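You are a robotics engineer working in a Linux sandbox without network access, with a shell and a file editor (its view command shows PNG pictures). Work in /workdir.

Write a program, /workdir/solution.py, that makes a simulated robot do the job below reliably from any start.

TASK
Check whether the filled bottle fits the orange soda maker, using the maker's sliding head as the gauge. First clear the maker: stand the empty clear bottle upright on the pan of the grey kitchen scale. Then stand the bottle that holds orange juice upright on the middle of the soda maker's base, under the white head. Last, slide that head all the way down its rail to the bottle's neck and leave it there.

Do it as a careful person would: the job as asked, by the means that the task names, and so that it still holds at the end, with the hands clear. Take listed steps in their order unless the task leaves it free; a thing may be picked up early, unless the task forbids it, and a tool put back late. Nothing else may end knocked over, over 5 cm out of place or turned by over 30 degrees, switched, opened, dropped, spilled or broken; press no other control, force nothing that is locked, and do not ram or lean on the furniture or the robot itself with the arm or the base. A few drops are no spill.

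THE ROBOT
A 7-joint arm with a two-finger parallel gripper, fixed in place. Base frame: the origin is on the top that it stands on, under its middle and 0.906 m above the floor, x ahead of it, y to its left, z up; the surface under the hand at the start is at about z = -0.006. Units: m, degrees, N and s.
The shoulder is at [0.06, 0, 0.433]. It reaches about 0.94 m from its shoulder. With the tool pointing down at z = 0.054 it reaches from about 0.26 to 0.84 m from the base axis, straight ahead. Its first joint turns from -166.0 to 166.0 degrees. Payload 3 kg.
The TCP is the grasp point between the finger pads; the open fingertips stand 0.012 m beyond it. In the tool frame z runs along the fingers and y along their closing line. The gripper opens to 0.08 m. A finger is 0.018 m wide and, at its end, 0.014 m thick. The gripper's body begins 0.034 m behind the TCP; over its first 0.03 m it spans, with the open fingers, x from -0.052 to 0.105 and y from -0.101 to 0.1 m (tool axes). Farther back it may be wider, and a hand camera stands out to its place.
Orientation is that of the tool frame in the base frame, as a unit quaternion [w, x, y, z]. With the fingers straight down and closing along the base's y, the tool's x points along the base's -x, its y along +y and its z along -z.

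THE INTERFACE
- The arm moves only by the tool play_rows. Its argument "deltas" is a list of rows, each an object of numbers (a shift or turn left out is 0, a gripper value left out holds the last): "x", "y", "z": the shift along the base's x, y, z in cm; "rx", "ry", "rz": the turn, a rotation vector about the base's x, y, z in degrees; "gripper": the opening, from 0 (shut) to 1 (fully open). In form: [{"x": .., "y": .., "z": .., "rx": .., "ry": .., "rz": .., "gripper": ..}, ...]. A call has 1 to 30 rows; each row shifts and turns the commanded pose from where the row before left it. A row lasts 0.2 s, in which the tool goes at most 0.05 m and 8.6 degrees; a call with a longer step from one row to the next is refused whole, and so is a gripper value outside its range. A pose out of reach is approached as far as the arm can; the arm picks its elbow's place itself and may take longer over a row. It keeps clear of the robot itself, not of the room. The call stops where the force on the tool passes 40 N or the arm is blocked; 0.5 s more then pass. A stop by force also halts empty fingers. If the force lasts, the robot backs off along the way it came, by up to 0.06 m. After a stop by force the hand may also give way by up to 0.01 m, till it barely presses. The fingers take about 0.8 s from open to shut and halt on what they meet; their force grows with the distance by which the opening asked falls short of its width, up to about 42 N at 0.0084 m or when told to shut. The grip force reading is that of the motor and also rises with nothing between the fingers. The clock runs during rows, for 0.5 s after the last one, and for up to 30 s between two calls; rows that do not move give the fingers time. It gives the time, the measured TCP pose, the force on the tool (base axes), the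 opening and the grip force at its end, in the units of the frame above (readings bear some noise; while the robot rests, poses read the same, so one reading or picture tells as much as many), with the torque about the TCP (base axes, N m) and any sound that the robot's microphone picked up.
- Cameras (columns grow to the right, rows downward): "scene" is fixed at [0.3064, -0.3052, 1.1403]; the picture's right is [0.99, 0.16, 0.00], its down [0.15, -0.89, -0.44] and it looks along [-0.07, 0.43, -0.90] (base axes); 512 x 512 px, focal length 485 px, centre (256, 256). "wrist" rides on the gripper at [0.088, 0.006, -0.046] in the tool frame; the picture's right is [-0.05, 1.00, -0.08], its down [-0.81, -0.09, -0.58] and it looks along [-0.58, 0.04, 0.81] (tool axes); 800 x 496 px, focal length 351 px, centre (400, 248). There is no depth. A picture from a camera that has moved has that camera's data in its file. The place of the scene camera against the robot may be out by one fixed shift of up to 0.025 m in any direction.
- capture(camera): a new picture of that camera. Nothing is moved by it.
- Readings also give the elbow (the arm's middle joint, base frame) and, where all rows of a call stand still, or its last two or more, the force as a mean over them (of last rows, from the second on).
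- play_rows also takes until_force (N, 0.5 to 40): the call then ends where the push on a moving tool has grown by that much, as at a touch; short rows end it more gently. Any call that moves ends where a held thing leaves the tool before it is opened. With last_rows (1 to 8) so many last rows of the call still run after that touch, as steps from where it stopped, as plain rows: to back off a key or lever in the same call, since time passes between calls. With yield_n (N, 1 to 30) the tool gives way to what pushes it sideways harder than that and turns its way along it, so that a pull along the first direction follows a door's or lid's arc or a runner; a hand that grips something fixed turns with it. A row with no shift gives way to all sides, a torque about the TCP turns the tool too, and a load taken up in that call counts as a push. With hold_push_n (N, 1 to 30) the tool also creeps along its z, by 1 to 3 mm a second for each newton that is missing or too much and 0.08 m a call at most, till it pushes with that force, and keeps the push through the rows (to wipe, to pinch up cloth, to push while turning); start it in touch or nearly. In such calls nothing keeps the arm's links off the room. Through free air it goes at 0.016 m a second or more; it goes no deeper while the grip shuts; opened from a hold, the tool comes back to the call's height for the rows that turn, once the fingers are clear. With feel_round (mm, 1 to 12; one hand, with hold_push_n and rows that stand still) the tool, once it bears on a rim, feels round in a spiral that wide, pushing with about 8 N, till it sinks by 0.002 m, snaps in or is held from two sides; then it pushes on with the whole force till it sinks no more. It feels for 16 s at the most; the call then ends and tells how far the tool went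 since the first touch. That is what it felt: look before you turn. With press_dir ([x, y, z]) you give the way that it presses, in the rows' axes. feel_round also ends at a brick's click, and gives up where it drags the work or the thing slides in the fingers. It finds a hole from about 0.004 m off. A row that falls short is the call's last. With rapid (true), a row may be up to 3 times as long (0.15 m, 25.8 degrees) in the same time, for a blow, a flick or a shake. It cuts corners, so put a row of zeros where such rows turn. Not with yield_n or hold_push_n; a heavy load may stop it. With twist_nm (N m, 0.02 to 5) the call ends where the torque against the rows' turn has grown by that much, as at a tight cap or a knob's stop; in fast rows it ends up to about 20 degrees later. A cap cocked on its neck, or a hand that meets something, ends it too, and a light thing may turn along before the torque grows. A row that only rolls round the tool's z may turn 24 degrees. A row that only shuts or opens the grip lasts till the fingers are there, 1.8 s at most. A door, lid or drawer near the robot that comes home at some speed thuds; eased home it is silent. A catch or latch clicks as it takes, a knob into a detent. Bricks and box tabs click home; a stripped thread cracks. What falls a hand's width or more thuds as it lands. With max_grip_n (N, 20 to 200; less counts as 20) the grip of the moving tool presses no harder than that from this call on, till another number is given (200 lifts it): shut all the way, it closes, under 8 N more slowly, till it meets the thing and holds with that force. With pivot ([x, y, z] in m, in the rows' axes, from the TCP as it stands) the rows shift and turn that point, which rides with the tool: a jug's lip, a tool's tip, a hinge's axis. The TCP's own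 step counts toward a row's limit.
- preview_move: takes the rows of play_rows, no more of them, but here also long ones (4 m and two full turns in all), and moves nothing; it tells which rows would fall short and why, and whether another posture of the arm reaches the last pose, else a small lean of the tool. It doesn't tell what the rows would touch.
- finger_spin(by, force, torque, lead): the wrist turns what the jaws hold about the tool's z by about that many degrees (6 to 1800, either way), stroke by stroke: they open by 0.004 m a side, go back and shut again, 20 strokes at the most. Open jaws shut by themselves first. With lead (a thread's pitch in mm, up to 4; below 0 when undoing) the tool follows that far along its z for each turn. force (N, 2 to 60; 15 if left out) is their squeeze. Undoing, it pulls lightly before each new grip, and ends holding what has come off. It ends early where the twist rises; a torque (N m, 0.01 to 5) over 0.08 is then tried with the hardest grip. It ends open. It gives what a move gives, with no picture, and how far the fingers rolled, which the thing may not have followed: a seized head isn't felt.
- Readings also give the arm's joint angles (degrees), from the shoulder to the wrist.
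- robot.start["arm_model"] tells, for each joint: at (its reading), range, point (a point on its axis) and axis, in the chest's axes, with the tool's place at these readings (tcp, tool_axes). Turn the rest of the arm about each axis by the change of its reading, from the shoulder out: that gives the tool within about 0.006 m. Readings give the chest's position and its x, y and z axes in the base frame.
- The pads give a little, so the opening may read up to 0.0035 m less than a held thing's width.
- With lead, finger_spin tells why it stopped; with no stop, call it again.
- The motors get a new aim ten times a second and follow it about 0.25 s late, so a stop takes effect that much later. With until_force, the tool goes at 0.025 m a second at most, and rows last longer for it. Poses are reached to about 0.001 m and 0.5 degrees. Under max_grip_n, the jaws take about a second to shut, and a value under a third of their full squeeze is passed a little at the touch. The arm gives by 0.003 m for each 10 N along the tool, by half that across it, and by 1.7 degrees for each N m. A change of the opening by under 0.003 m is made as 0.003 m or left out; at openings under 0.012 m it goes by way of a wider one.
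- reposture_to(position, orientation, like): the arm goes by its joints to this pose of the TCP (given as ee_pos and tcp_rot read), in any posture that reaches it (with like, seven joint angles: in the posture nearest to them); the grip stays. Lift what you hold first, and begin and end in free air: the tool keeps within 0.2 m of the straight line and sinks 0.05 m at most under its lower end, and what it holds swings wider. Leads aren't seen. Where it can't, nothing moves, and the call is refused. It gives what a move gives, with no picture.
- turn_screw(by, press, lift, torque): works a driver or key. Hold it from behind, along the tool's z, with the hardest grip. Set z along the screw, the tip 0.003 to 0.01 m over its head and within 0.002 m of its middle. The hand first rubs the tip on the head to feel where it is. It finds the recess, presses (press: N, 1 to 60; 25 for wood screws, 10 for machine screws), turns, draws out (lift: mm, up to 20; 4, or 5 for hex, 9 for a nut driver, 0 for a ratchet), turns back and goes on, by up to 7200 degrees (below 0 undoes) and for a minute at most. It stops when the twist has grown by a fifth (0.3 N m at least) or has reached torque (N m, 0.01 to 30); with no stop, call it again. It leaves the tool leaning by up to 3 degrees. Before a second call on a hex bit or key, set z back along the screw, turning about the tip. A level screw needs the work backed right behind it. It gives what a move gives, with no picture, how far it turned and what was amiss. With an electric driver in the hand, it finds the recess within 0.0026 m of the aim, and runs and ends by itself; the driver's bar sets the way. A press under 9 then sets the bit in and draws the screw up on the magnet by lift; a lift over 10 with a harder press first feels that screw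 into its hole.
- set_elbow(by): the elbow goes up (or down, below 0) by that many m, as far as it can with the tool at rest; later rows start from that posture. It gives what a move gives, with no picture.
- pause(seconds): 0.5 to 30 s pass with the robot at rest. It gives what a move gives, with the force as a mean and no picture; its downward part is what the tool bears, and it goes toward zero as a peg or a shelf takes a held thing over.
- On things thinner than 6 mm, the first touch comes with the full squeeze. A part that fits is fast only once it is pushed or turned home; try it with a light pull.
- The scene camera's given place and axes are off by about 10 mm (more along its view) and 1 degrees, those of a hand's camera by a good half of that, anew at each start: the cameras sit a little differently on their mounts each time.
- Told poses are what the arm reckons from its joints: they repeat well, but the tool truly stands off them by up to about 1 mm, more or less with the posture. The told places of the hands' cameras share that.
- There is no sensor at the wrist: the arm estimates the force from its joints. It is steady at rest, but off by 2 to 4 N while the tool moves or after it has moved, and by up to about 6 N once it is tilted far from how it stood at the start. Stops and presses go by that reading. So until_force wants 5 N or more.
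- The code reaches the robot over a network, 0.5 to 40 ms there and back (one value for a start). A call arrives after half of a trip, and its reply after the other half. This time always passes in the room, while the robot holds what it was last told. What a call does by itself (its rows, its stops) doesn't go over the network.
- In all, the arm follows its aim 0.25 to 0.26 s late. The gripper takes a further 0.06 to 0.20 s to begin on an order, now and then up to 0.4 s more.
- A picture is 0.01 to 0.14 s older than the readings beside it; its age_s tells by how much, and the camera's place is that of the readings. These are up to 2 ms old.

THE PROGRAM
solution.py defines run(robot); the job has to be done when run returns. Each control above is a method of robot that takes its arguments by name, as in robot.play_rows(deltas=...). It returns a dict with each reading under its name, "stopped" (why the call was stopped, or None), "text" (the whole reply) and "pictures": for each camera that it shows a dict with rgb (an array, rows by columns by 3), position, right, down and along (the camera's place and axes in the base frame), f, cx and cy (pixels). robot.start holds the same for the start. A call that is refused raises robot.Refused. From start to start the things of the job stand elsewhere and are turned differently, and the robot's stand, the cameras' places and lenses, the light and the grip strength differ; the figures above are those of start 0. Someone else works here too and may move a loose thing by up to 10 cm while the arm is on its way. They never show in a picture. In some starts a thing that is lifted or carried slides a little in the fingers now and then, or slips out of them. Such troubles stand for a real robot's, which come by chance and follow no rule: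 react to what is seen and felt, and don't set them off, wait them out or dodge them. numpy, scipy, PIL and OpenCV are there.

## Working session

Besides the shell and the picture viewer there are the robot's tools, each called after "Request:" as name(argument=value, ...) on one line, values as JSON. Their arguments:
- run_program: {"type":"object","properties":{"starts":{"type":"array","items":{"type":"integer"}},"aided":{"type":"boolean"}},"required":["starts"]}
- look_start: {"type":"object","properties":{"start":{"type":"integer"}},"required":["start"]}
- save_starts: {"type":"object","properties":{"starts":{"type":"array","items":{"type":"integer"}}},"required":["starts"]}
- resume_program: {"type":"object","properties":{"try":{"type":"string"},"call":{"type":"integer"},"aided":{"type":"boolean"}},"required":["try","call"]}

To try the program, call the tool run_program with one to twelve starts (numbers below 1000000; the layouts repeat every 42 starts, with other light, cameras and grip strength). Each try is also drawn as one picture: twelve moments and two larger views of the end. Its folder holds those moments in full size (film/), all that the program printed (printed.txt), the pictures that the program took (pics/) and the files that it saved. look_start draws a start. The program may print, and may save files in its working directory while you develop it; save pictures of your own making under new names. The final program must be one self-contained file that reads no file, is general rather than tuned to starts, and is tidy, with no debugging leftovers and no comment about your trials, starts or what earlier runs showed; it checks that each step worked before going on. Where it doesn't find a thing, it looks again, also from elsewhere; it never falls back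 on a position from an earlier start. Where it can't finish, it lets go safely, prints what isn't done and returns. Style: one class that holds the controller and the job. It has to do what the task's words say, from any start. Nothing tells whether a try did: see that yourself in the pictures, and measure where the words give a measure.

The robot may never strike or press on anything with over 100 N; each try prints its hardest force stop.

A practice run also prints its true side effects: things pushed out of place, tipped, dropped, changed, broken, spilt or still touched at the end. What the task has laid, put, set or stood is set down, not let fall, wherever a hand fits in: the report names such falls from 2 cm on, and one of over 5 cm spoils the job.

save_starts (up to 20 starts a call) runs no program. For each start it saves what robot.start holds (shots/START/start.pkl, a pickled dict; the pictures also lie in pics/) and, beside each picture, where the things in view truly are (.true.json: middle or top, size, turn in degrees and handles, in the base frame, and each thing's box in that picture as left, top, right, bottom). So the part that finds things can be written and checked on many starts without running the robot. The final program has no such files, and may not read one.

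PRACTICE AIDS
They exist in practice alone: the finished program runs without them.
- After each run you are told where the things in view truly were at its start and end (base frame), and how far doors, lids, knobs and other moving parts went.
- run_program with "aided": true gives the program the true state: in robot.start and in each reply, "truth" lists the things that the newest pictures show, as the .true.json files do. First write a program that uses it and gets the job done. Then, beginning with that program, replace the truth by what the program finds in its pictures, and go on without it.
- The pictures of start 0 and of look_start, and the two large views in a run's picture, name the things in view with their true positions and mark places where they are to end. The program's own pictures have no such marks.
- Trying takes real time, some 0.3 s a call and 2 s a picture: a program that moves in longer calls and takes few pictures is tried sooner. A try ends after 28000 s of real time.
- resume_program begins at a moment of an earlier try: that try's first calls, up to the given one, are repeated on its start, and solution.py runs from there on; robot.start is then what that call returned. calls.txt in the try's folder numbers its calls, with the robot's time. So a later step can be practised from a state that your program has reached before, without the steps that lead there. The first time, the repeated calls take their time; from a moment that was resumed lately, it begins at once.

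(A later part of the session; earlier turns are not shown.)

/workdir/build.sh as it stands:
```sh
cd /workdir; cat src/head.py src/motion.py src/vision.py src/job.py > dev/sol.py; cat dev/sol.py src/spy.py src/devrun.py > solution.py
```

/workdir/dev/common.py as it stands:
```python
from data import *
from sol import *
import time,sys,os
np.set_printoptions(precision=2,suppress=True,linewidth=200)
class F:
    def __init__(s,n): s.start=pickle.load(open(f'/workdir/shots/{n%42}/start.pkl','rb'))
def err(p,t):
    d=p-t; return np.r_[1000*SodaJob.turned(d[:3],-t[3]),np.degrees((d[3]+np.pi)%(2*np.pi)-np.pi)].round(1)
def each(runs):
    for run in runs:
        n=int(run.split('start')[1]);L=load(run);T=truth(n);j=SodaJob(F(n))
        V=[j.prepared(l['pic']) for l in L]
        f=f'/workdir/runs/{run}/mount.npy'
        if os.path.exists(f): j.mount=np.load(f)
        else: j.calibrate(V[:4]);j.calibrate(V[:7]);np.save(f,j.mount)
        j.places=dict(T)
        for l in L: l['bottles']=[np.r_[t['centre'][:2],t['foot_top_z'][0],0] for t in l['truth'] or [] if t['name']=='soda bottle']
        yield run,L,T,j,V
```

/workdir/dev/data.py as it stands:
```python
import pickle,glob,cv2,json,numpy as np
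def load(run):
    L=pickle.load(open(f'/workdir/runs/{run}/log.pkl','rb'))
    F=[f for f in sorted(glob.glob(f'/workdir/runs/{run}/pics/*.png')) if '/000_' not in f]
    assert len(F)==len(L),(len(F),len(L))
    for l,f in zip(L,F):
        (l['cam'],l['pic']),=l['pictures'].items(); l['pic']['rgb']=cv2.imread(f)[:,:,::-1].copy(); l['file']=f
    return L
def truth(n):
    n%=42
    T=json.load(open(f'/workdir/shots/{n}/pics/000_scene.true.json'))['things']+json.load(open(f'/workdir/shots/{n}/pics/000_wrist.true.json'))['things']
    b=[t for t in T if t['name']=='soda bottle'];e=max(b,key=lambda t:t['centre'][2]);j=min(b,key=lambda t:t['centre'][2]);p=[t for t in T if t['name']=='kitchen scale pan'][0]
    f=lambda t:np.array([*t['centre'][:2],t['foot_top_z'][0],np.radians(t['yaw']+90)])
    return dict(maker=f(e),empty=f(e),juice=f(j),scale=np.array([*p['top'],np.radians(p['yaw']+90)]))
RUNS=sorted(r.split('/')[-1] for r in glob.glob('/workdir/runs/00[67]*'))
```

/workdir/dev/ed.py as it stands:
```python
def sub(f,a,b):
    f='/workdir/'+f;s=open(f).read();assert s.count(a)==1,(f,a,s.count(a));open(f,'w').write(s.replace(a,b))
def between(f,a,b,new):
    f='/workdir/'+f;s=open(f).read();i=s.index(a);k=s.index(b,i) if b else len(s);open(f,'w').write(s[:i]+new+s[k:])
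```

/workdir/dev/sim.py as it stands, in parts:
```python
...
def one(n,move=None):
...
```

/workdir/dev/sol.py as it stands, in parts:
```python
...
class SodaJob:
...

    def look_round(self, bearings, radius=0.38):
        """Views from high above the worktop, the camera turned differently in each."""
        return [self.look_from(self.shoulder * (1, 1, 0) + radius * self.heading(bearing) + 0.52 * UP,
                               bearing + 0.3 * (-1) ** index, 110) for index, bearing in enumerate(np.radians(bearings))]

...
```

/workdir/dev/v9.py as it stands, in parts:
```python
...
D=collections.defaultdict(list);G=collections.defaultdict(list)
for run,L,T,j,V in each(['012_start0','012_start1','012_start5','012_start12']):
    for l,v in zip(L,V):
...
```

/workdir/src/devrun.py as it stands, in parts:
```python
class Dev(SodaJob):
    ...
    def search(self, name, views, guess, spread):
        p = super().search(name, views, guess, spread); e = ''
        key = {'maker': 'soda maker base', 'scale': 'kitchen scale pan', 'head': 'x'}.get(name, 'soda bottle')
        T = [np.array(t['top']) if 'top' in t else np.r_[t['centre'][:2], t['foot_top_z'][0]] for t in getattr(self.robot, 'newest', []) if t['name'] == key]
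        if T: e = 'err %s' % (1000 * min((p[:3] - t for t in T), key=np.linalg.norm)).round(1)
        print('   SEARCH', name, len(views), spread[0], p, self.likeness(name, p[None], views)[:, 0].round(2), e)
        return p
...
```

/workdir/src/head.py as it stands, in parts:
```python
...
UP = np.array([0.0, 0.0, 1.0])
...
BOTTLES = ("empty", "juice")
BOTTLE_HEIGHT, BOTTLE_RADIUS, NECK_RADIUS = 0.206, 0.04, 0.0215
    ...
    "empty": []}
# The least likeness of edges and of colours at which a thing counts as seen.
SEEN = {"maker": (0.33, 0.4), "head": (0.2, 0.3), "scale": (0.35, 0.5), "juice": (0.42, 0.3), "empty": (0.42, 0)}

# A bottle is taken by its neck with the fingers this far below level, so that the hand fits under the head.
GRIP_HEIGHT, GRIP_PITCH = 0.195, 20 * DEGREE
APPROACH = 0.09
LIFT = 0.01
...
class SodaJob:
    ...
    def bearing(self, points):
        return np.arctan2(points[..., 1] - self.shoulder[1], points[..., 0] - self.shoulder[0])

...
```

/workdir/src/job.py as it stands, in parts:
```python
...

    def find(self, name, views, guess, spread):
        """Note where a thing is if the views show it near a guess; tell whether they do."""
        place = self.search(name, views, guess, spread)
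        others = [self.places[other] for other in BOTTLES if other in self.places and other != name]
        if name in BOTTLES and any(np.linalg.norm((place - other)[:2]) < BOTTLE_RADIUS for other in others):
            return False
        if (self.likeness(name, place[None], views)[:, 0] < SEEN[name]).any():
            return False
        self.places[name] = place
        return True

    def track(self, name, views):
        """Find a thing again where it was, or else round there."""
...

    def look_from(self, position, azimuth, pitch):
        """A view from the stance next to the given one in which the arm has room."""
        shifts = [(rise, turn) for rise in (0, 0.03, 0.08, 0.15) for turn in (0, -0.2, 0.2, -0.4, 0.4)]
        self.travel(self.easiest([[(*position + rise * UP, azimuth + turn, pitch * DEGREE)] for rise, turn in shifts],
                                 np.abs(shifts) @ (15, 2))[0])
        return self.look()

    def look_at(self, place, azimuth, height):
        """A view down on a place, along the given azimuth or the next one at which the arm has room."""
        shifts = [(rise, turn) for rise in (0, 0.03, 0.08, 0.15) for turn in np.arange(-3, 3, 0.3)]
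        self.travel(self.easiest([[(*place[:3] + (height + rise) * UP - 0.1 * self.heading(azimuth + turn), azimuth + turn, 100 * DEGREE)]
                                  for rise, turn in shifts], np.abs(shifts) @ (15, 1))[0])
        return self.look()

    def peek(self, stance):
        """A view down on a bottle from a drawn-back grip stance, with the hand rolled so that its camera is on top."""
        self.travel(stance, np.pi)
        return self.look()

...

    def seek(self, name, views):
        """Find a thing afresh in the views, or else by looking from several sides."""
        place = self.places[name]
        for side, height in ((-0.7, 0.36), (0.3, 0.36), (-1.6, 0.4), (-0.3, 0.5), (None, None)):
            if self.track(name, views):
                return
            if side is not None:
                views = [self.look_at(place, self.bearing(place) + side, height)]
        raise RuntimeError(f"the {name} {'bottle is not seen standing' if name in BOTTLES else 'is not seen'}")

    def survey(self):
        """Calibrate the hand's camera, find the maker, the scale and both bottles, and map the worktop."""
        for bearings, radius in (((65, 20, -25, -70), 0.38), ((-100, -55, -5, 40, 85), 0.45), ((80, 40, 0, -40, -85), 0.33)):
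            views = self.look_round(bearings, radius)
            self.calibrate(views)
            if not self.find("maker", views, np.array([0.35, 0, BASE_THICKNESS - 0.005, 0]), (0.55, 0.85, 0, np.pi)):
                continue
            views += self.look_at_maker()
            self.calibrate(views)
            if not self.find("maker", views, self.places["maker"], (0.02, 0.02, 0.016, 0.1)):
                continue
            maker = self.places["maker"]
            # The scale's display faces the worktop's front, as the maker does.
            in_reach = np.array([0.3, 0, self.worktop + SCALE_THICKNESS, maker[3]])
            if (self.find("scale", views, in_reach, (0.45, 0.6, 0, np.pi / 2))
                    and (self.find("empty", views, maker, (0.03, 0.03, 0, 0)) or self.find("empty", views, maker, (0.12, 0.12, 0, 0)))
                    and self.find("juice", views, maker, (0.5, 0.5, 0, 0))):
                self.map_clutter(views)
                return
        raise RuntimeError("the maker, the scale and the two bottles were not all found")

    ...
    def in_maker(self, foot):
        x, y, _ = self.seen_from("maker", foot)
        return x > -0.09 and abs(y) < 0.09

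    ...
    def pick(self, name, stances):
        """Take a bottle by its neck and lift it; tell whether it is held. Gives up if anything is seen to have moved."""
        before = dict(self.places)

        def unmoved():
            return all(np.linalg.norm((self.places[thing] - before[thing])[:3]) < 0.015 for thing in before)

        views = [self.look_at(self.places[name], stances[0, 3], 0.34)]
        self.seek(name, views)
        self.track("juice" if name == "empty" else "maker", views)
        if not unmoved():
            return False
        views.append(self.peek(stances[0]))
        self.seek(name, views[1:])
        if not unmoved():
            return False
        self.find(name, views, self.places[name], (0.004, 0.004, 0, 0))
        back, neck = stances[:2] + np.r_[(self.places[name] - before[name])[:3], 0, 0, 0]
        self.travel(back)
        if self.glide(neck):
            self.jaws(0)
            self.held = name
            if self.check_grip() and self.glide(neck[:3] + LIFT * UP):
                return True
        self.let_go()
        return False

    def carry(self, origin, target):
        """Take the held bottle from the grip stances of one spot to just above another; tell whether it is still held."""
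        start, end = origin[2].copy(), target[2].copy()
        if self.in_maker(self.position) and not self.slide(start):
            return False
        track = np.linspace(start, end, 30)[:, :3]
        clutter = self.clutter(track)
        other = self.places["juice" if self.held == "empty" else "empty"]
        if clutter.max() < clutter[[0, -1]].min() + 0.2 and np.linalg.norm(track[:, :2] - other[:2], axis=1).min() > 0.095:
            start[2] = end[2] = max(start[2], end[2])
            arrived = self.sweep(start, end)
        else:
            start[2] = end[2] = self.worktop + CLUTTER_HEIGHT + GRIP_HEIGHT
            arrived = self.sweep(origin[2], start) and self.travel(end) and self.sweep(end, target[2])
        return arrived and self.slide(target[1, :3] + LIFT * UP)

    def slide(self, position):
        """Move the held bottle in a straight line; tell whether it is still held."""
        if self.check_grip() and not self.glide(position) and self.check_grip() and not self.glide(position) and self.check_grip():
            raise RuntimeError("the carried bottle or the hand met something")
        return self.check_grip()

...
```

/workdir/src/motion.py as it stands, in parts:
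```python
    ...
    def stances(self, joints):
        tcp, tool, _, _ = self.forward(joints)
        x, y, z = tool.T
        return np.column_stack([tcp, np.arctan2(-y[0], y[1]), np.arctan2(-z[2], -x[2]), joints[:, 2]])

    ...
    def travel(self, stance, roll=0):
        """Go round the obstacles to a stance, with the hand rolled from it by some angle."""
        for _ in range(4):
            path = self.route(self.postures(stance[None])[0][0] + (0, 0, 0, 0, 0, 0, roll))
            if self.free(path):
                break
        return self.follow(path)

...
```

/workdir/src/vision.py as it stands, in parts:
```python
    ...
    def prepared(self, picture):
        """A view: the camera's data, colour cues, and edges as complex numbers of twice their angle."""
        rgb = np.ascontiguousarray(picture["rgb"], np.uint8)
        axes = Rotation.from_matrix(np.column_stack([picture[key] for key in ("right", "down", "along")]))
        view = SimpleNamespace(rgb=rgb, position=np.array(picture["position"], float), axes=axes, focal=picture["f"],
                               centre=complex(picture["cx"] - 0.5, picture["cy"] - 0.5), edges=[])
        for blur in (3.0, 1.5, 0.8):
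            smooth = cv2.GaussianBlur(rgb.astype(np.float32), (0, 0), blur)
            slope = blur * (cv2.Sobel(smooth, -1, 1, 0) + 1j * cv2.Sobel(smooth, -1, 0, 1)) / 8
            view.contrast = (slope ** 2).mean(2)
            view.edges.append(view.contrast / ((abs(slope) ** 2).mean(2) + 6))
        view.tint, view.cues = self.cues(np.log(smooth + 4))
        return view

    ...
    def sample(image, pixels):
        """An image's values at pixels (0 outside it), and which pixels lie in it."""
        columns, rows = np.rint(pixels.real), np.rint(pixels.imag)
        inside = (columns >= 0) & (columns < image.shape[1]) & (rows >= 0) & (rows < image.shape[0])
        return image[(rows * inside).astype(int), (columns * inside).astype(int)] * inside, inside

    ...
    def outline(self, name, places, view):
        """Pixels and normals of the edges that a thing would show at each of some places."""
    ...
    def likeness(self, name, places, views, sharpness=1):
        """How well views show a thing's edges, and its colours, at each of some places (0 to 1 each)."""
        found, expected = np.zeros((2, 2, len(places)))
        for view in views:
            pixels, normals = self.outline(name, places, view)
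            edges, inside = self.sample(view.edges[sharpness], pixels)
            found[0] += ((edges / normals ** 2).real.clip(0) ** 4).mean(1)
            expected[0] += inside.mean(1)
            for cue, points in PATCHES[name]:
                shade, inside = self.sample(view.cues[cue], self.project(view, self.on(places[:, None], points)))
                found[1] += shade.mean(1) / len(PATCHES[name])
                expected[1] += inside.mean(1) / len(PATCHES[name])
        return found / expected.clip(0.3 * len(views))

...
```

```bash
cd /workdir/dev && cat > v10.py <<'E'
from common import *
import collections
def edges(rgb,sm,floor):
    out=[]
    for blur in (3.0,1.5):
        s=cv2.GaussianBlur(rgb.astype(np.float32),(0,0),blur*(1 if not sm else .75))
        sl=blur*(cv2.Sobel(s,-1,1,0)+1j*cv2.Sobel(s,-1,0,1))/8
        c=(sl**2).mean(2);a=(abs(sl)**2).mean(2)
        if sm:
            g=lambda x:cv2.GaussianBlur(np.ascontiguousarray(x),(0,0),sm*blur);c=g(c.real)+1j*g(c.imag);a=g(a)
        out.append(c/(a+floor))
    return out
R=list(each(['012_start0','012_start1','012_start5','012_start12']))
for sm,floor in((0,6),(0,3),(.67,6),(.67,3)):
  D=collections.defaultdict(list)
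  for run,L,T,j,V in R:
    for l,v in list(zip(L,V))[:26]:
        v.edges=edges(v.rgb,sm,floor)
        for nm in('scale','maker','juice'):
            b=T[nm];px,nr=j.outline('empty',b[None],v)
            if j.sample(v.edges[1],px)[1].mean()<.9 or 'look_round' in l['tag']: continue
            there=any(np.linalg.norm((o-b)[:2])<.02 for o in l['bottles'])
            p=j.search('empty',[v],b,(.012,.012,0,0));D[nm,there].append(j.likeness('empty',p[None],[v])[0,0])
  print(sm,floor)
  for k in sorted(D): print('  ',k,len(D[k]),np.percentile(D[k],[0,10,50,90,100]))
E
python v10.py
```

```text
0 6
   ('juice', False) 23 [0.01 0.02 0.07 0.13 0.14]
   ('juice', True) 29 [0.57 0.61 0.66 0.74 0.79]
   ('maker', False) 11 [0.02 0.03 0.05 0.08 0.09]
   ('maker', True) 38 [0.5  0.55 0.66 0.8  0.82]
   ('scale', False) 1 [0.21 0.21 0.21 0.21 0.21]
   ('scale', True) 27 [0.17 0.28 0.37 0.47 0.49]
0 3
   ('juice', False) 23 [0.02 0.03 0.11 0.16 0.23]
   ('juice', True) 29 [0.61 0.65 0.72 0.78 0.84]
   ('maker', False) 11 [0.03 0.05 0.07 0.1  0.1 ]
   ('maker', True) 38 [0.57 0.59 0.72 0.84 0.87]
   ('scale', False) 1 [0.22 0.22 0.22 0.22 0.22]
   ('scale', True) 27 [0.21 0.35 0.44 0.55 0.61]
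0.67 6
   ('juice', False) 23 [0.01 0.02 0.07 0.13 0.15]
   ('juice', True) 29 [0.57 0.61 0.66 0.73 0.74]
   ('maker', False) 11 [0.02 0.03 0.05 0.08 0.08]
   ('maker', True) 38 [0.5  0.55 0.64 0.76 0.81]
   ('scale', False) 1 [0.24 0.24 0.24 0.24 0.24]
   ('scale', True) 27 [0.25 0.28 0.36 0.48 0.52]
0.67 3
   ('juice', False) 23 [0.02 0.03 0.1  0.18 0.3 ]
   ('juice', True) 29 [0.6  0.63 0.71 0.76 0.78]
   ('maker', False) 11 [0.02 0.04 0.07 0.09 0.11]
   ('maker', True) 38 [0.54 0.6  0.7  0.79 0.85]
   ('scale', False) 1 [0.26 0.26 0.26 0.26 0.26]
   ('scale', True) 27 [0.28 0.35 0.41 0.55 0.63]
```

```bash
cd /workdir/dev && python - <<'E'
from ed import *
sub('src/vision.py','.mean(2) + 6))','.mean(2) + 3))')
sub('src/vision.py','expected.clip(0.3 * len(views))','expected.clip(max(0.6, 0.3 * len(views)))')
between('src/head.py','# The least likeness','\n# A bottle is taken','''# The least likeness of edges and of colours at which a thing counts as seen where it is expected.
SEEN = {"maker": (0.28, 0.3), "head": (0.2, 0.3), "scale": (0.3, 0.38), "juice": (0.33, 0.22), "empty": (0.31, 0)}
''')
between('src/job.py','    def find(','    def look_from(','''    def find(self, name, views, guess, spread):
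        """Note where a thing is if the views show it near a guess; tell whether they do. A wide search asks for more."""
        place = self.search(name, views, guess, spread)
        others = [self.places[other] for other in BOTTLES if other in self.places and other != name]
        if name in BOTTLES and any(np.linalg.norm((place - other)[:2]) < BOTTLE_RADIUS for other in others):
            return False
        if (self.likeness(name, place[None], views)[:, 0] < np.multiply(SEEN[name], 1.4 if spread[0] > 0.02 else 1)).any():
            return False
        self.places[name] = place
        return True

''')
between('src/job.py','    def seek(','    def survey(','''    def seek(self, name, views):
        """Find a thing again: in the views if it is where it was, or else round there by looking from several sides."""
        place, turn = self.places[name], 0 if name in BOTTLES else 1
        near, wide = (0.012, 0.012, 0, 0.05 * turn), (0.13, 0.13, 0, 0.6 * turn)
        if self.find(name, views, place, near):
            return
        views = []
        for side, height in ((-0.7, 0.36), (0.4, 0.38), (-1.7, 0.4), (2, 0.38), (-0.2, 0.48)):
            views = [*views[-2:], self.look_at(place, self.bearing(place) + side, height)]
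            if self.find(name, views[-1:], place, near) or (views[1:] and self.find(name, views, place, wide)):
                return
        raise RuntimeError(f"the {name} {'bottle is not seen standing' if name in BOTTLES else 'is not seen'}")

    def unmoved(self, name, views):
        """Tell whether a thing is still at its noted place; if not, note the new one."""
        place = self.places[name]
        self.seek(name, views)
        if np.linalg.norm((self.places[name] - place)[:3]) > 0.009:
            return False
        self.places[name] = place
        return True

''')
between('src/job.py','        before = dict(self.places)','        self.travel(back)','''        place = self.places[name]
        views = [self.look_at(place, stances[0, 3], 0.34)]
        if not all(self.unmoved(thing, views) for thing in (name, "juice" if name == "empty" else "maker")):
            return False
        views.append(self.peek(stances[0]))
        if not self.unmoved(name, views[1:]):
            return False
        self.find(name, views, place, (0.009, 0.009, 0, 0))
        back, neck = stances[:2] + np.r_[(self.places[name] - place)[:3], 0, 0, 0]
''')
sub('src/job.py','''        if self.in_maker(self.position) and not self.slide(start):
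''','''        if np.linalg.norm((target - origin)[1, :3]) < 0.04:
            return self.slide(target[1, :3] + LIFT * UP)
        if self.in_maker(self.position) and not self.slide(start):
''')
E
sh ../build.sh; python sim.py 0 1
```

```text
0 3s legs 69 tilt 10 lim 2 11/-30/2 5/0/0 -10/0/0 11/-30/2 -131/0/0 -10/0/0 11/-30/2 | head 9 bowl 15 lever 2 
1 2s legs 56 tilt 10 lim 2 11/-30/2 -125/15/0 -20/0/0 11/-30/2 | head 9 bowl 14 lever 2 
```

Request:
run_program(starts=[2,3,4,7,8,11,20,25], aided=true)

```text
start 2: the program ran to its end; ended at 206 s after 117 calls; force stops 0; side effects: none; picture: runs/013_start2/film.png
truly, at the start (base frame, m): soda bottle middle [0.458, 0.365, 0.116], turned -91.0 degrees; kitchen scale pan top [0.205, -0.213, 0.015], turned -95.0 degrees; soda bottle middle [0.338, 0.22, 0.1], turned -1.0 degrees; soda maker base top [0.458, 0.365, 0.013], turned -91.0 degrees; soda maker head middle [0.48, 0.365, 0.314], slid to 0.0004 (shut 0.0, open 0.075); soda maker gas button middle [0.583, 0.363, 0.359], slid to -0.0 (shut 0.0, open 0.003); citrus press lever middle [0.523, 0.147, 0.309], turned to 59.9 degrees (shut -8.0, open 70.0); stand mixer speed dial middle [0.544, 0.518, 0.285], turned to 0.0 degrees (shut 0.0, open 120.0); stand mixer head middle [0.473, 0.594, 0.282], turned to -0.0 degrees (shut 0.0, open 50.0); soda maker middle [0.513, 0.364, 0.177], turned -91.0 degrees
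truly, at the end (base frame, m): soda bottle middle [0.208, -0.211, 0.118], turned 123.0 degrees; kitchen scale pan top [0.205, -0.213, 0.015], turned -95.0 degrees; soda bottle middle [0.455, 0.365, 0.116], turned 32.0 degrees; soda maker head middle [0.48, 0.365, 0.239], slid to 0.075 (shut 0.0, open 0.075); citrus press lever middle [0.523, 0.147, 0.309], turned to 59.9 degrees (shut -8.0, open 70.0); kitchen window sash middle [0.72, -0.063, 0.481], slid to -0.0 (shut 0.0, open 0.305); churn crank middle [0.569, -0.073, 0.201], turned to -0.0 degrees (shut 0.0, open 360.0); soda maker gas button middle [0.583, 0.363, 0.359], slid to -0.0 (shut 0.0, open 0.003); pepper mill crank middle [0.527, -0.24, 0.151], turned to -0.0 degrees (shut 0.0, open 360.0)
truly, parts that move: soda maker head slides from 0 (shut) to 75 (open) mm: 0.4 at the start, 0.4 to 75 on the way, 75 at the end; soda maker gas button slides from 0 (shut) to 3 (open) mm: -0 at the start, -0 to -0 on the way, -0 at the end; citrus press lever turns from -8 (shut) to 70 (open) degrees: 59.9 at the start, 59.9 to 59.9 on the way, 59.9 at the end; stand mixer speed dial turns from 0 (shut) to 120 (open) degrees: 0 at the start, 0 to 0 on the way, 0 at the end; stand mixer head turns from 0 (shut) to 50 (open) degrees: -0 at the start, -0 to -0 on the way, -0 at the end; kitchen window sash slides from 0 (shut) to 305 (open) mm: -0 at the start, -0 to -0 on the way, -0 at the end; churn crank turns from 0 (shut) to 360 (open) degrees: -0 at the start, -0 to -0 on the way, -0 at the end; pepper mill crank turns from 0 (shut) to 360 (open) degrees: -0 at the start, -0 to -0 on the way, -0 at the end
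 Done: the juice bottle fits the soda maker.

start 3: the program ran to its end; ended at 208 s after 118 calls; force stops 0; side effects: none; picture: runs/013_start3/film.png
truly, at the start (base frame, m): soda bottle middle [0.484, 0.395, 0.112], turned -90.0 degrees; kitchen scale pan top [0.273, -0.17, 0.011], turned -99.0 degrees; soda bottle middle [0.328, 0.171, 0.096], turned -173.0 degrees; soda maker head middle [0.506, 0.396, 0.31], slid to 0.0004 (shut 0.0, open 0.075); soda maker gas button middle [0.609, 0.396, 0.355], slid to -0.0 (shut 0.0, open 0.003); citrus press lever middle [0.507, 0.21, 0.305], turned to 59.9 degrees (shut -8.0, open 70.0); stand mixer speed dial middle [0.539, 0.548, 0.281], turned to 0.0 degrees (shut 0.0, open 120.0); stand mixer head middle [0.464, 0.621, 0.278], turned to -0.0 degrees (shut 0.0, open 50.0); soda maker middle [0.539, 0.396, 0.173], turned -90.0 degrees
truly, at the end (base frame, m): soda bottle middle [0.274, -0.17, 0.114], turned 129.0 degrees; kitchen scale pan top [0.273, -0.17, 0.011], turned -99.0 degrees; soda bottle middle [0.483, 0.393, 0.112], turned -135.0 degrees; soda maker head middle [0.506, 0.396, 0.235], slid to 0.075 (shut 0.0, open 0.075); citrus press lever middle [0.507, 0.21, 0.305], turned to 59.9 degrees (shut -8.0, open 70.0); kitchen window sash middle [0.745, -0.022, 0.477], slid to -0.0 (shut 0.0, open 0.305); kitchen window lock middle [0.744, -0.022, 0.699], turned to 0.0 degrees (shut 0.0, open 90.0); churn crank middle [0.597, -0.038, 0.197], turned to -0.0 degrees (shut 0.0, open 360.0); pepper mill crank middle [0.562, -0.209, 0.147], turned to -0.0 degrees (shut 0.0, open 360.0)
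truly, parts that move: soda maker head slides from 0 (shut) to 75 (open) mm: 0.4 at the start, 0.4 to 75 on the way, 75 at the end; soda maker gas button slides from 0 (shut) to 3 (open) mm: -0 at the start, -0 to -0 on the way, -0 at the end; citrus press lever turns from -8 (shut) to 70 (open) degrees: 59.9 at the start, 59.9 to 59.9 on the way, 59.9 at the end; stand mixer speed dial turns from 0 (shut) to 120 (open) degrees: 0 at the start, 0 to 0 on the way, 0 at the end; stand mixer head turns from 0 (shut) to 50 (open) degrees: -0 at the start, -0 to -0 on the way, -0 at the end; kitchen window sash slides from 0 (shut) to 305 (open) mm: -0 at the start, -0 to -0 on the way, -0 at the end; kitchen window lock turns from 0 (shut) to 90 (open) degrees: 0 at the start, 0 to 0 on the way, 0 at the end; churn crank turns from 0 (shut) to 360 (open) degrees: -0 at the start, -0 to -0 on the way, -0 at the end
 Done: the juice bottle fits the soda maker.

start 4: the program ran to its end; ended at 246 s after 145 calls; force stops 0; side effects: none; picture: runs/013_start4/film.png
truly, at the start (base frame, m): soda bottle middle [0.445, 0.413, 0.112], turned -83.0 degrees; kitchen scale pan top [0.277, -0.168, 0.011], turned -86.0 degrees; soda bottle middle [0.321, 0.373, 0.096], turned -144.0 degrees; soda maker base top [0.445, 0.413, 0.009], turned -83.0 degrees; soda maker head middle [0.466, 0.416, 0.31], slid to 0.0004 (shut 0.0, open 0.075); citrus press lever middle [0.5, 0.21, 0.305], turned to 59.9 degrees (shut -8.0, open 70.0); soda maker gas button middle [0.569, 0.428, 0.356], slid to -0.0 (shut 0.0, open 0.003); kitchen window sash middle [0.745, 0.013, 0.477], slid to -0.0 (shut 0.0, open 0.305)
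truly, at the end (base frame, m): soda bottle middle [0.283, -0.159, 0.114], turned 128.0 degrees; kitchen scale pan top [0.277, -0.168, 0.011], turned -86.0 degrees; soda bottle middle [0.446, 0.414, 0.112], turned -140.0 degrees; soda maker base top [0.445, 0.413, 0.009], turned -83.0 degrees; soda maker head middle [0.466, 0.416, 0.236], slid to 0.075 (shut 0.0, open 0.075); citrus press lever middle [0.5, 0.21, 0.305], turned to 59.9 degrees (shut -8.0, open 70.0); kitchen window sash middle [0.745, 0.013, 0.477], slid to -0.0 (shut 0.0, open 0.305); churn crank middle [0.585, 0.014, 0.198], turned to -0.0 degrees (shut 0.0, open 360.0); pepper mill crank middle [0.571, -0.183, 0.147], turned to -0.0 degrees (shut 0.0, open 360.0)
truly, parts that move: soda maker head slides from 0 (shut) to 75 (open) mm: 0.4 at the start, 0.4 to 75 on the way, 75 at the end; citrus press lever turns from -8 (shut) to 70 (open) degrees: 59.9 at the start, 59.9 to 59.9 on the way, 59.9 at the end; soda maker gas button slides from 0 (shut) to 3 (open) mm: -0 at the start, -0 to -0 on the way, -0 at the end; kitchen window sash slides from 0 (shut) to 305 (open) mm: -0 at the start, -0 to -0 on the way, -0 at the end; stand mixer head turns from 0 (shut) to 50 (open) degrees: -0 at the start, -0 to -0 on the way, -0 at the end; stand mixer speed dial turns from 0 (shut) to 120 (open) degrees: 0 at the start, 0 to 0 on the way, 0 at the end; churn crank turns from 0 (shut) to 360 (open) degrees: -0 at the start, -0 to -0 on the way, -0 at the end; pepper mill crank turns from 0 (shut) to 360 (open) degrees: -0 at the start, -0 to -0 on the way, -0 at the end
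 Done: the juice bottle fits the soda maker.

start 7: the program ran to its end; ended at 207 s after 117 calls; force stops 0; side effects: none; picture: runs/013_start7/film.png
truly, at the start (base frame, m): soda bottle middle [0.517, 0.36, 0.114], turned -99.0 degrees; kitchen scale pan top [0.268, -0.233, 0.013], turned -104.0 degrees; soda bottle middle [0.392, 0.166, 0.098], turned 61.0 degrees; soda maker base top [0.517, 0.36, 0.011], turned -99.0 degrees; soda maker head middle [0.538, 0.357, 0.312], slid to 0.0004 (shut 0.0, open 0.075); stand mixer head middle [0.534, 0.582, 0.281], turned to -0.0 degrees (shut 0.0, open 50.0)
truly, at the end (base frame, m): soda bottle middle [0.268, -0.232, 0.116], turned 134.0 degrees; kitchen scale pan top [0.268, -0.233, 0.013], turned -104.0 degrees; soda bottle middle [0.515, 0.361, 0.114], turned 100.0 degrees; soda maker base top [0.517, 0.36, 0.011], turned -99.0 degrees; soda maker head middle [0.538, 0.357, 0.238], slid to 0.075 (shut 0.0, open 0.075); citrus press lever middle [0.589, 0.163, 0.307], turned to 59.9 degrees (shut -8.0, open 70.0); kitchen window sash middle [0.772, -0.077, 0.48], slid to -0.0 (shut 0.0, open 0.305); churn crank middle [0.67, -0.049, 0.2], turned to -0.0 degrees (shut 0.0, open 360.0)
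truly, parts that move: soda maker head slides from 0 (shut) to 75 (open) mm: 0.4 at the start, 0.4 to 75 on the way, 75 at the end; stand mixer head turns from 0 (shut) to 50 (open) degrees: -0 at the start, -0 to -0 on the way, -0 at the end; soda maker gas button slides from 0 (shut) to 3 (open) mm: -0 at the start, -0 to -0 on the way, -0 at the end; citrus press lever turns from -8 (shut) to 70 (open) degrees: 59.9 at the start, 59.9 to 59.9 on the way, 59.9 at the end; kitchen window sash slides from 0 (shut) to 305 (open) mm: -0 at the start, -0 to -0 on the way, -0 at the end; churn crank turns from 0 (shut) to 360 (open) degrees: -0 at the start, -0 to -0 on the way, -0 at the end; pepper mill crank turns from 0 (shut) to 360 (open) degrees: -0 at the start, -0 to -0 on the way, -0 at the end; stand mixer speed dial turns from 0 (shut) to 120 (open) degrees: 0 at the start, 0 to 0 on the way, 0 at the end
 Done: the juice bottle fits the soda maker.

start 8: the program ran to its end; ended at 206 s after 117 calls; force stops 0; side effects: none; picture: runs/013_start8/film.png
truly, at the start (base frame, m): soda bottle middle [0.232, 0.498, 0.111], turned -48.0 degrees; kitchen scale pan top [0.425, -0.094, 0.01], turned -42.0 degrees; soda bottle middle [0.224, 0.294, 0.095], turned 88.0 degrees; soda maker base top [0.232, 0.498, 0.008], turned -48.0 degrees; soda maker head middle [0.248, 0.512, 0.309], slid to 0.0004 (shut 0.0, open 0.075); stand mixer head middle [0.077, 0.676, 0.278], turned to -0.0 degrees (shut 0.0, open 50.0); stand mixer speed dial middle [0.18, 0.665, 0.28], turned to 0.0 degrees (shut 0.0, open 120.0)
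truly, at the end (base frame, m): soda bottle middle [0.424, -0.094, 0.113], turned -162.0 degrees; kitchen scale pan top [0.425, -0.094, 0.01], turned -42.0 degrees; soda bottle middle [0.232, 0.497, 0.111], turned 134.0 degrees; soda maker base top [0.232, 0.498, 0.008], turned -48.0 degrees; soda maker head middle [0.248, 0.512, 0.235], slid to 0.075 (shut 0.0, open 0.075); kitchen window sash middle [0.695, 0.346, 0.476], slid to -0.0 (shut 0.0, open 0.305); citrus press lever middle [0.401, 0.376, 0.304], turned to 59.9 degrees (shut -8.0, open 70.0); churn crank middle [0.585, 0.262, 0.197], turned to -0.0 degrees (shut 0.0, open 360.0); pepper mill crank middle [0.667, 0.085, 0.147], turned to -0.0 degrees (shut 0.0, open 360.0)
truly, parts that move: soda maker head slides from 0 (shut) to 75 (open) mm: 0.4 at the start, 0.4 to 75 on the way, 75 at the end; stand mixer head turns from 0 (shut) to 50 (open) degrees: -0 at the start, -0 to -0 on the way, -0 at the end; stand mixer speed dial turns from 0 (shut) to 120 (open) degrees: 0 at the start, 0 to 0 on the way, 0 at the end; citrus press lever turns from -8 (shut) to 70 (open) degrees: 59.9 at the start, 59.9 to 59.9 on the way, 59.9 at the end; soda maker gas button slides from 0 (shut) to 3 (open) mm: -0 at the start, -0 to -0 on the way, -0 at the end; kitchen window sash slides from 0 (shut) to 305 (open) mm: -0 at the start, -0 to -0 on the way, -0 at the end; churn crank turns from 0 (shut) to 360 (open) degrees: -0 at the start, -0 to -0 on the way, -0 at the end; pepper mill crank turns from 0 (shut) to 360 (open) degrees: -0 at the start, -0 to -0 on the way, -0 at the end
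 Done: the juice bottle fits the soda maker.

start 11: the program ran to its end; ended at 273 s after 157 calls; force stops 0; side effects: none; picture: runs/013_start11/film.png
truly, at the start (base frame, m): soda bottle middle [0.789, 0.069, 0.116], turned -133.0 degrees; kitchen scale pan top [0.241, -0.144, 0.015], turned -141.0 degrees; soda bottle middle [0.601, 0.064, 0.1], turned 107.0 degrees; soda maker base top [0.789, 0.069, 0.013], turned -133.0 degrees; soda maker head middle [0.804, 0.055, 0.314], slid to 0.0004 (shut 0.0, open 0.075); citrus press lever middle [0.708, -0.107, 0.309], turned to 59.9 degrees (shut -8.0, open 70.0)
truly, at the end (base frame, m): soda bottle middle [0.242, -0.143, 0.118], turned 119.0 degrees; kitchen scale pan top [0.241, -0.144, 0.015], turned -141.0 degrees; soda bottle middle [0.791, 0.07, 0.116], turned 119.0 degrees; soda maker head middle [0.804, 0.055, 0.24], slid to 0.075 (shut 0.0, open 0.075); citrus press lever middle [0.708, -0.107, 0.309], turned to 59.9 degrees (shut -8.0, open 70.0); churn crank middle [0.522, -0.217, 0.202], turned to -0.0 degrees (shut 0.0, open 360.0)
truly, parts that move: soda maker head slides from 0 (shut) to 75 (open) mm: 0.4 at the start, 0.4 to 75 on the way, 75 at the end; citrus press lever turns from -8 (shut) to 70 (open) degrees: 59.9 at the start, 59.9 to 59.9 on the way, 59.9 at the end; churn crank turns from 0 (shut) to 360 (open) degrees: -0 at the start, -0 to -0 on the way, -0 at the end; kitchen window sash slides from 0 (shut) to 305 (open) mm: -0 at the start, -0 to -0 on the way, -0 at the end; pepper mill crank turns from 0 (shut) to 360 (open) degrees: -0 at the start, -0 to -0 on the way, -0 at the end; jar sealer door turns from 0 (shut) to 110 (open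) degrees: 0 at the start, 0 to 0 on the way, 0 at the end; soda maker gas button slides from 0 (shut) to 3 (open) mm: -0 at the start, -0 to -0 on the way, -0 at the end; stand mixer speed dial turns from 0 (shut) to 120 (open) degrees: 0 at the start, 0 to 0 on the way, 0 at the end
 Done: the juice bottle fits the soda maker.

start 20: the program ran to its end; ended at 257 s after 145 calls; force stops 0; side effects: none; picture: runs/013_start20/film.png
truly, at the start (base frame, m): soda bottle middle [0.454, 0.581, 0.117], turned -90.0 degrees; kitchen scale pan top [0.265, 0.018, 0.016], turned -94.0 degrees; soda bottle middle [0.309, 0.466, 0.101], turned -83.0 degrees; soda maker base top [0.454, 0.581, 0.014], turned -90.0 degrees; soda maker head middle [0.475, 0.581, 0.315], slid to 0.0008 (shut 0.0, open 0.075); citrus press lever middle [0.53, 0.394, 0.31], turned to 59.9 degrees (shut -8.0, open 70.0); soda maker gas button middle [0.579, 0.58, 0.361], slid to -0.0 (shut 0.0, open 0.003)
truly, at the end (base frame, m): soda bottle middle [0.263, 0.021, 0.119], turned 151.0 degrees; kitchen scale pan top [0.265, 0.018, 0.016], turned -94.0 degrees; soda bottle middle [0.454, 0.579, 0.117], turned -81.0 degrees; soda maker base top [0.454, 0.581, 0.014], turned -90.0 degrees; soda maker head middle [0.475, 0.581, 0.241], slid to 0.075 (shut 0.0, open 0.075); kitchen window sash middle [0.731, 0.191, 0.482], slid to -0.0 (shut 0.0, open 0.305); pepper mill crank middle [0.553, -0.001, 0.152], turned to -0.0 degrees (shut 0.0, open 360.0); churn crank middle [0.579, 0.167, 0.203], turned to -0.0 degrees (shut 0.0, open 360.0)
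truly, parts that move: soda maker head slides from 0 (shut) to 75 (open) mm: 0.8 at the start, 0.8 to 75 on the way, 75 at the end; citrus press lever turns from -8 (shut) to 70 (open) degrees: 59.9 at the start, 59.9 to 59.9 on the way, 59.9 at the end; soda maker gas button slides from 0 (shut) to 3 (open) mm: -0 at the start, -0 to -0 on the way, -0 at the end; kitchen window sash slides from 0 (shut) to 305 (open) mm: -0 at the start, -0 to -0 on the way, -0 at the end; churn crank turns from 0 (shut) to 360 (open) degrees: -0 at the start, -0 to -0 on the way, -0 at the end; pepper mill crank turns from 0 (shut) to 360 (open) degrees: -0 at the start, -0 to -0 on the way, -0 at the end; jar sealer door turns from 0 (shut) to 110 (open) degrees: 0 at the start, 0 to 0 on the way, 0 at the end; jar sealer pump button slides from 0 (shut) to 3 (open) mm: -0 at the start, -0 to -0 on the way, -0 at the end
 Done: the juice bottle fits the soda maker.

start 25: the program ran to its end; ended at 199 s after 117 calls; force stops 0; side effects: none; picture: runs/013_start25/film.png
truly, at the start (base frame, m): soda bottle middle [0.385, 0.413, 0.11], turned -82.0 degrees; kitchen scale pan top [0.306, -0.154, 0.009], turned -77.0 degrees; soda bottle middle [0.372, 0.243, 0.094], turned -48.0 degrees; soda maker base top [0.385, 0.413, 0.007], turned -82.0 degrees; soda maker head middle [0.406, 0.416, 0.307], slid to 0.0008 (shut 0.0, open 0.075); soda maker gas button middle [0.509, 0.43, 0.353], slid to -0.0 (shut 0.0, open 0.003); citrus press lever middle [0.546, 0.241, 0.303], turned to 59.9 degrees (shut -8.0, open 70.0); stand mixer speed dial middle [0.529, 0.588, 0.279], turned to 0.0 degrees (shut 0.0, open 120.0); stand mixer head middle [0.45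, 0.656, 0.276], turned to -0.0 degrees (shut 0.0, open 50.0); soda maker middle [0.44, 0.421, 0.171], turned -82.0 degrees
truly, at the end (base frame, m): soda bottle middle [0.306, -0.152, 0.112], turned 126.0 degrees; soda bottle middle [0.385, 0.413, 0.11], turned -18.0 degrees; soda maker head middle [0.406, 0.416, 0.233], slid to 0.075 (shut 0.0, open 0.075); kitchen window sash middle [0.768, 0.031, 0.475], slid to -0.0 (shut 0.0, open 0.305); citrus press lever middle [0.546, 0.241, 0.303], turned to 59.9 degrees (shut -8.0, open 70.0); churn crank middle [0.574, 0.015, 0.195], turned to -0.0 degrees (shut 0.0, open 360.0); pepper mill crank middle [0.596, -0.167, 0.145], turned to -0.0 degrees (shut 0.0, open 360.0)
truly, parts that move: soda maker head slides from 0 (shut) to 75 (open) mm: 0.8 at the start, 0.8 to 75 on the way, 75 at the end; soda maker gas button slides from 0 (shut) to 3 (open) mm: -0 at the start, -0 to -0 on the way, -0 at the end; citrus press lever turns from -8 (shut) to 70 (open) degrees: 59.9 at the start, 59.9 to 59.9 on the way, 59.9 at the end; stand mixer speed dial turns from 0 (shut) to 120 (open) degrees: 0 at the start, 0 to 0 on the way, 0 at the end; stand mixer head turns from 0 (shut) to 50 (open) degrees: -0 at the start, -0 to -0 on the way, -0 at the end; kitchen window sash slides from 0 (shut) to 305 (open) mm: -0 at the start, -0 to -0 on the way, -0 at the end; churn crank turns from 0 (shut) to 360 (open) degrees: -0 at the start, -0 to -0 on the way, -0 at the end; pepper mill crank turns from 0 (shut) to 360 (open) degrees: -0 at the start, -0 to -0 on the way, -0 at the end
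 Done: the juice bottle fits the soda maker.
```

```bash
cd /workdir/dev && cat > summ.py <<'E'
import sys,re,glob,collections,numpy as np
def vec(s): return np.array([float(x) for x in re.findall(r'-?\d+\.?\d*(?:e-?\d+)?',s)])
for d in sorted(sum((glob.glob(f'/workdir/runs/{a}*') for a in sys.argv[1:]),[])):
    L=open(d+'/trace.txt').read().split('\n');lo={};er={};ev=[];tag='';w=None;ref=0;tilt=0;wide=0;F=0
    for i,l in enumerate(L):
        l=l.strip()
        if l.startswith('capture'): tag=l.split()[-1]
        elif l.startswith('SEARCH'):
            nm=l.split()[1];B=re.findall(r'\[([^\]]*)\]',l);k=vec(B[1]);lo[nm]=np.minimum(lo.get(nm,9),k)
            if len(B)>2: er[nm]=max(er.get(nm,0),np.linalg.norm(vec(B[2])[:2]))
            wide+=l.split()[3]=='0.13'
        elif l.startswith('REFUSED'): ref+=1
        elif l.startswith('TRUTH moved') and 'head' not in l: ev.append(l[6:])
        elif l.startswith('TRUTH bottle'): tilt=l.split()[-1]
        elif l.startswith(('repost','play_r')):
            g=float(re.search(r' g (\S+)',l)[1]);f=vec(re.findall(r'\[([^\]]*)\]',l)[1]);F=max(F,np.linalg.norm(f))
            if w and .03<w<.046 and g<w-.0008: ev.append(f'grip {w}->{g} t{l.split()[2]}')
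            if w and .03<w<.046 and g>.046: ev.append(f'rel{tilt}')
            if 'stop' in l and not(.03<g<.046 and 'row' in l and L[i+1].strip().startswith('TRUTH')) and not(g==0 and 'as was asked' in l): ev.append(l[:14]+l[l.index('stop'):][:70])
            w=g
    print(d.split('/')[-1],f'ref {ref} wide {wide} F {F:.0f}',' '.join(f'{k[0]}:{v[0]:.2f}/{v[1]:.1f}/{er.get(k,0):.0f}' for k,v in lo.items()),'; '.join(ev))
E
python summ.py 013
```

```text
013_start11 ref 2 wide 0 F 9 m:0.51/0.3/6 s:0.71/0.9/1 e:0.50/0.0/2 j:0.63/0.9/1 h:0.54/0.8/0 rel0; rel0; rel1
013_start2 ref 1 wide 0 F 12 m:0.53/0.6/1 s:0.72/0.9/2 e:0.42/0.0/5 j:0.62/0.5/4 h:0.43/1.0/0 rel0; rel0
013_start20 ref 1 wide 0 F 13 m:0.52/0.4/2 s:0.72/0.9/1 e:0.34/0.0/1 j:0.65/0.3/1 h:0.34/0.9/0 rel0; rel1; play_r 20 190.stopped in row 8: the force on the tool changed by as much as was aske; rel0
013_start25 ref 1 wide 0 F 9 m:0.64/0.8/2 s:0.75/0.9/1 e:0.37/0.0/3 j:0.59/0.5/3 h:0.47/1.0/0 rel0; play_r 19 138.stopped in row 7: the force on the tool changed by as much as was aske; rel0
013_start3 ref 1 wide 0 F 10 m:0.62/0.6/2 s:0.72/0.9/1 e:0.38/0.0/3 j:0.59/0.5/2 h:0.42/1.0/0 rel0; play_r 20 145.stopped in row 8: the force on the tool changed by as much as was aske; rel1
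013_start4 ref 1 wide 0 F 8 m:0.58/0.2/3 s:0.75/0.9/1 e:0.36/0.0/4 j:0.64/0.6/4 h:0.46/1.0/0 rel0; rel3; play_r 19 185.stopped in row 8: the force on the tool changed by as much as was aske; rel0
013_start7 ref 0 wide 0 F 13 m:0.61/0.8/4 s:0.73/0.9/1 e:0.41/0.0/2 j:0.63/0.7/1 h:0.41/1.0/0 rel0; rel0
013_start8 ref 1 wide 0 F 13 m:0.48/0.8/5 s:0.72/0.9/1 e:0.36/0.0/4 j:0.53/0.6/3 h:0.51/1.0/0 rel0; rel0
```

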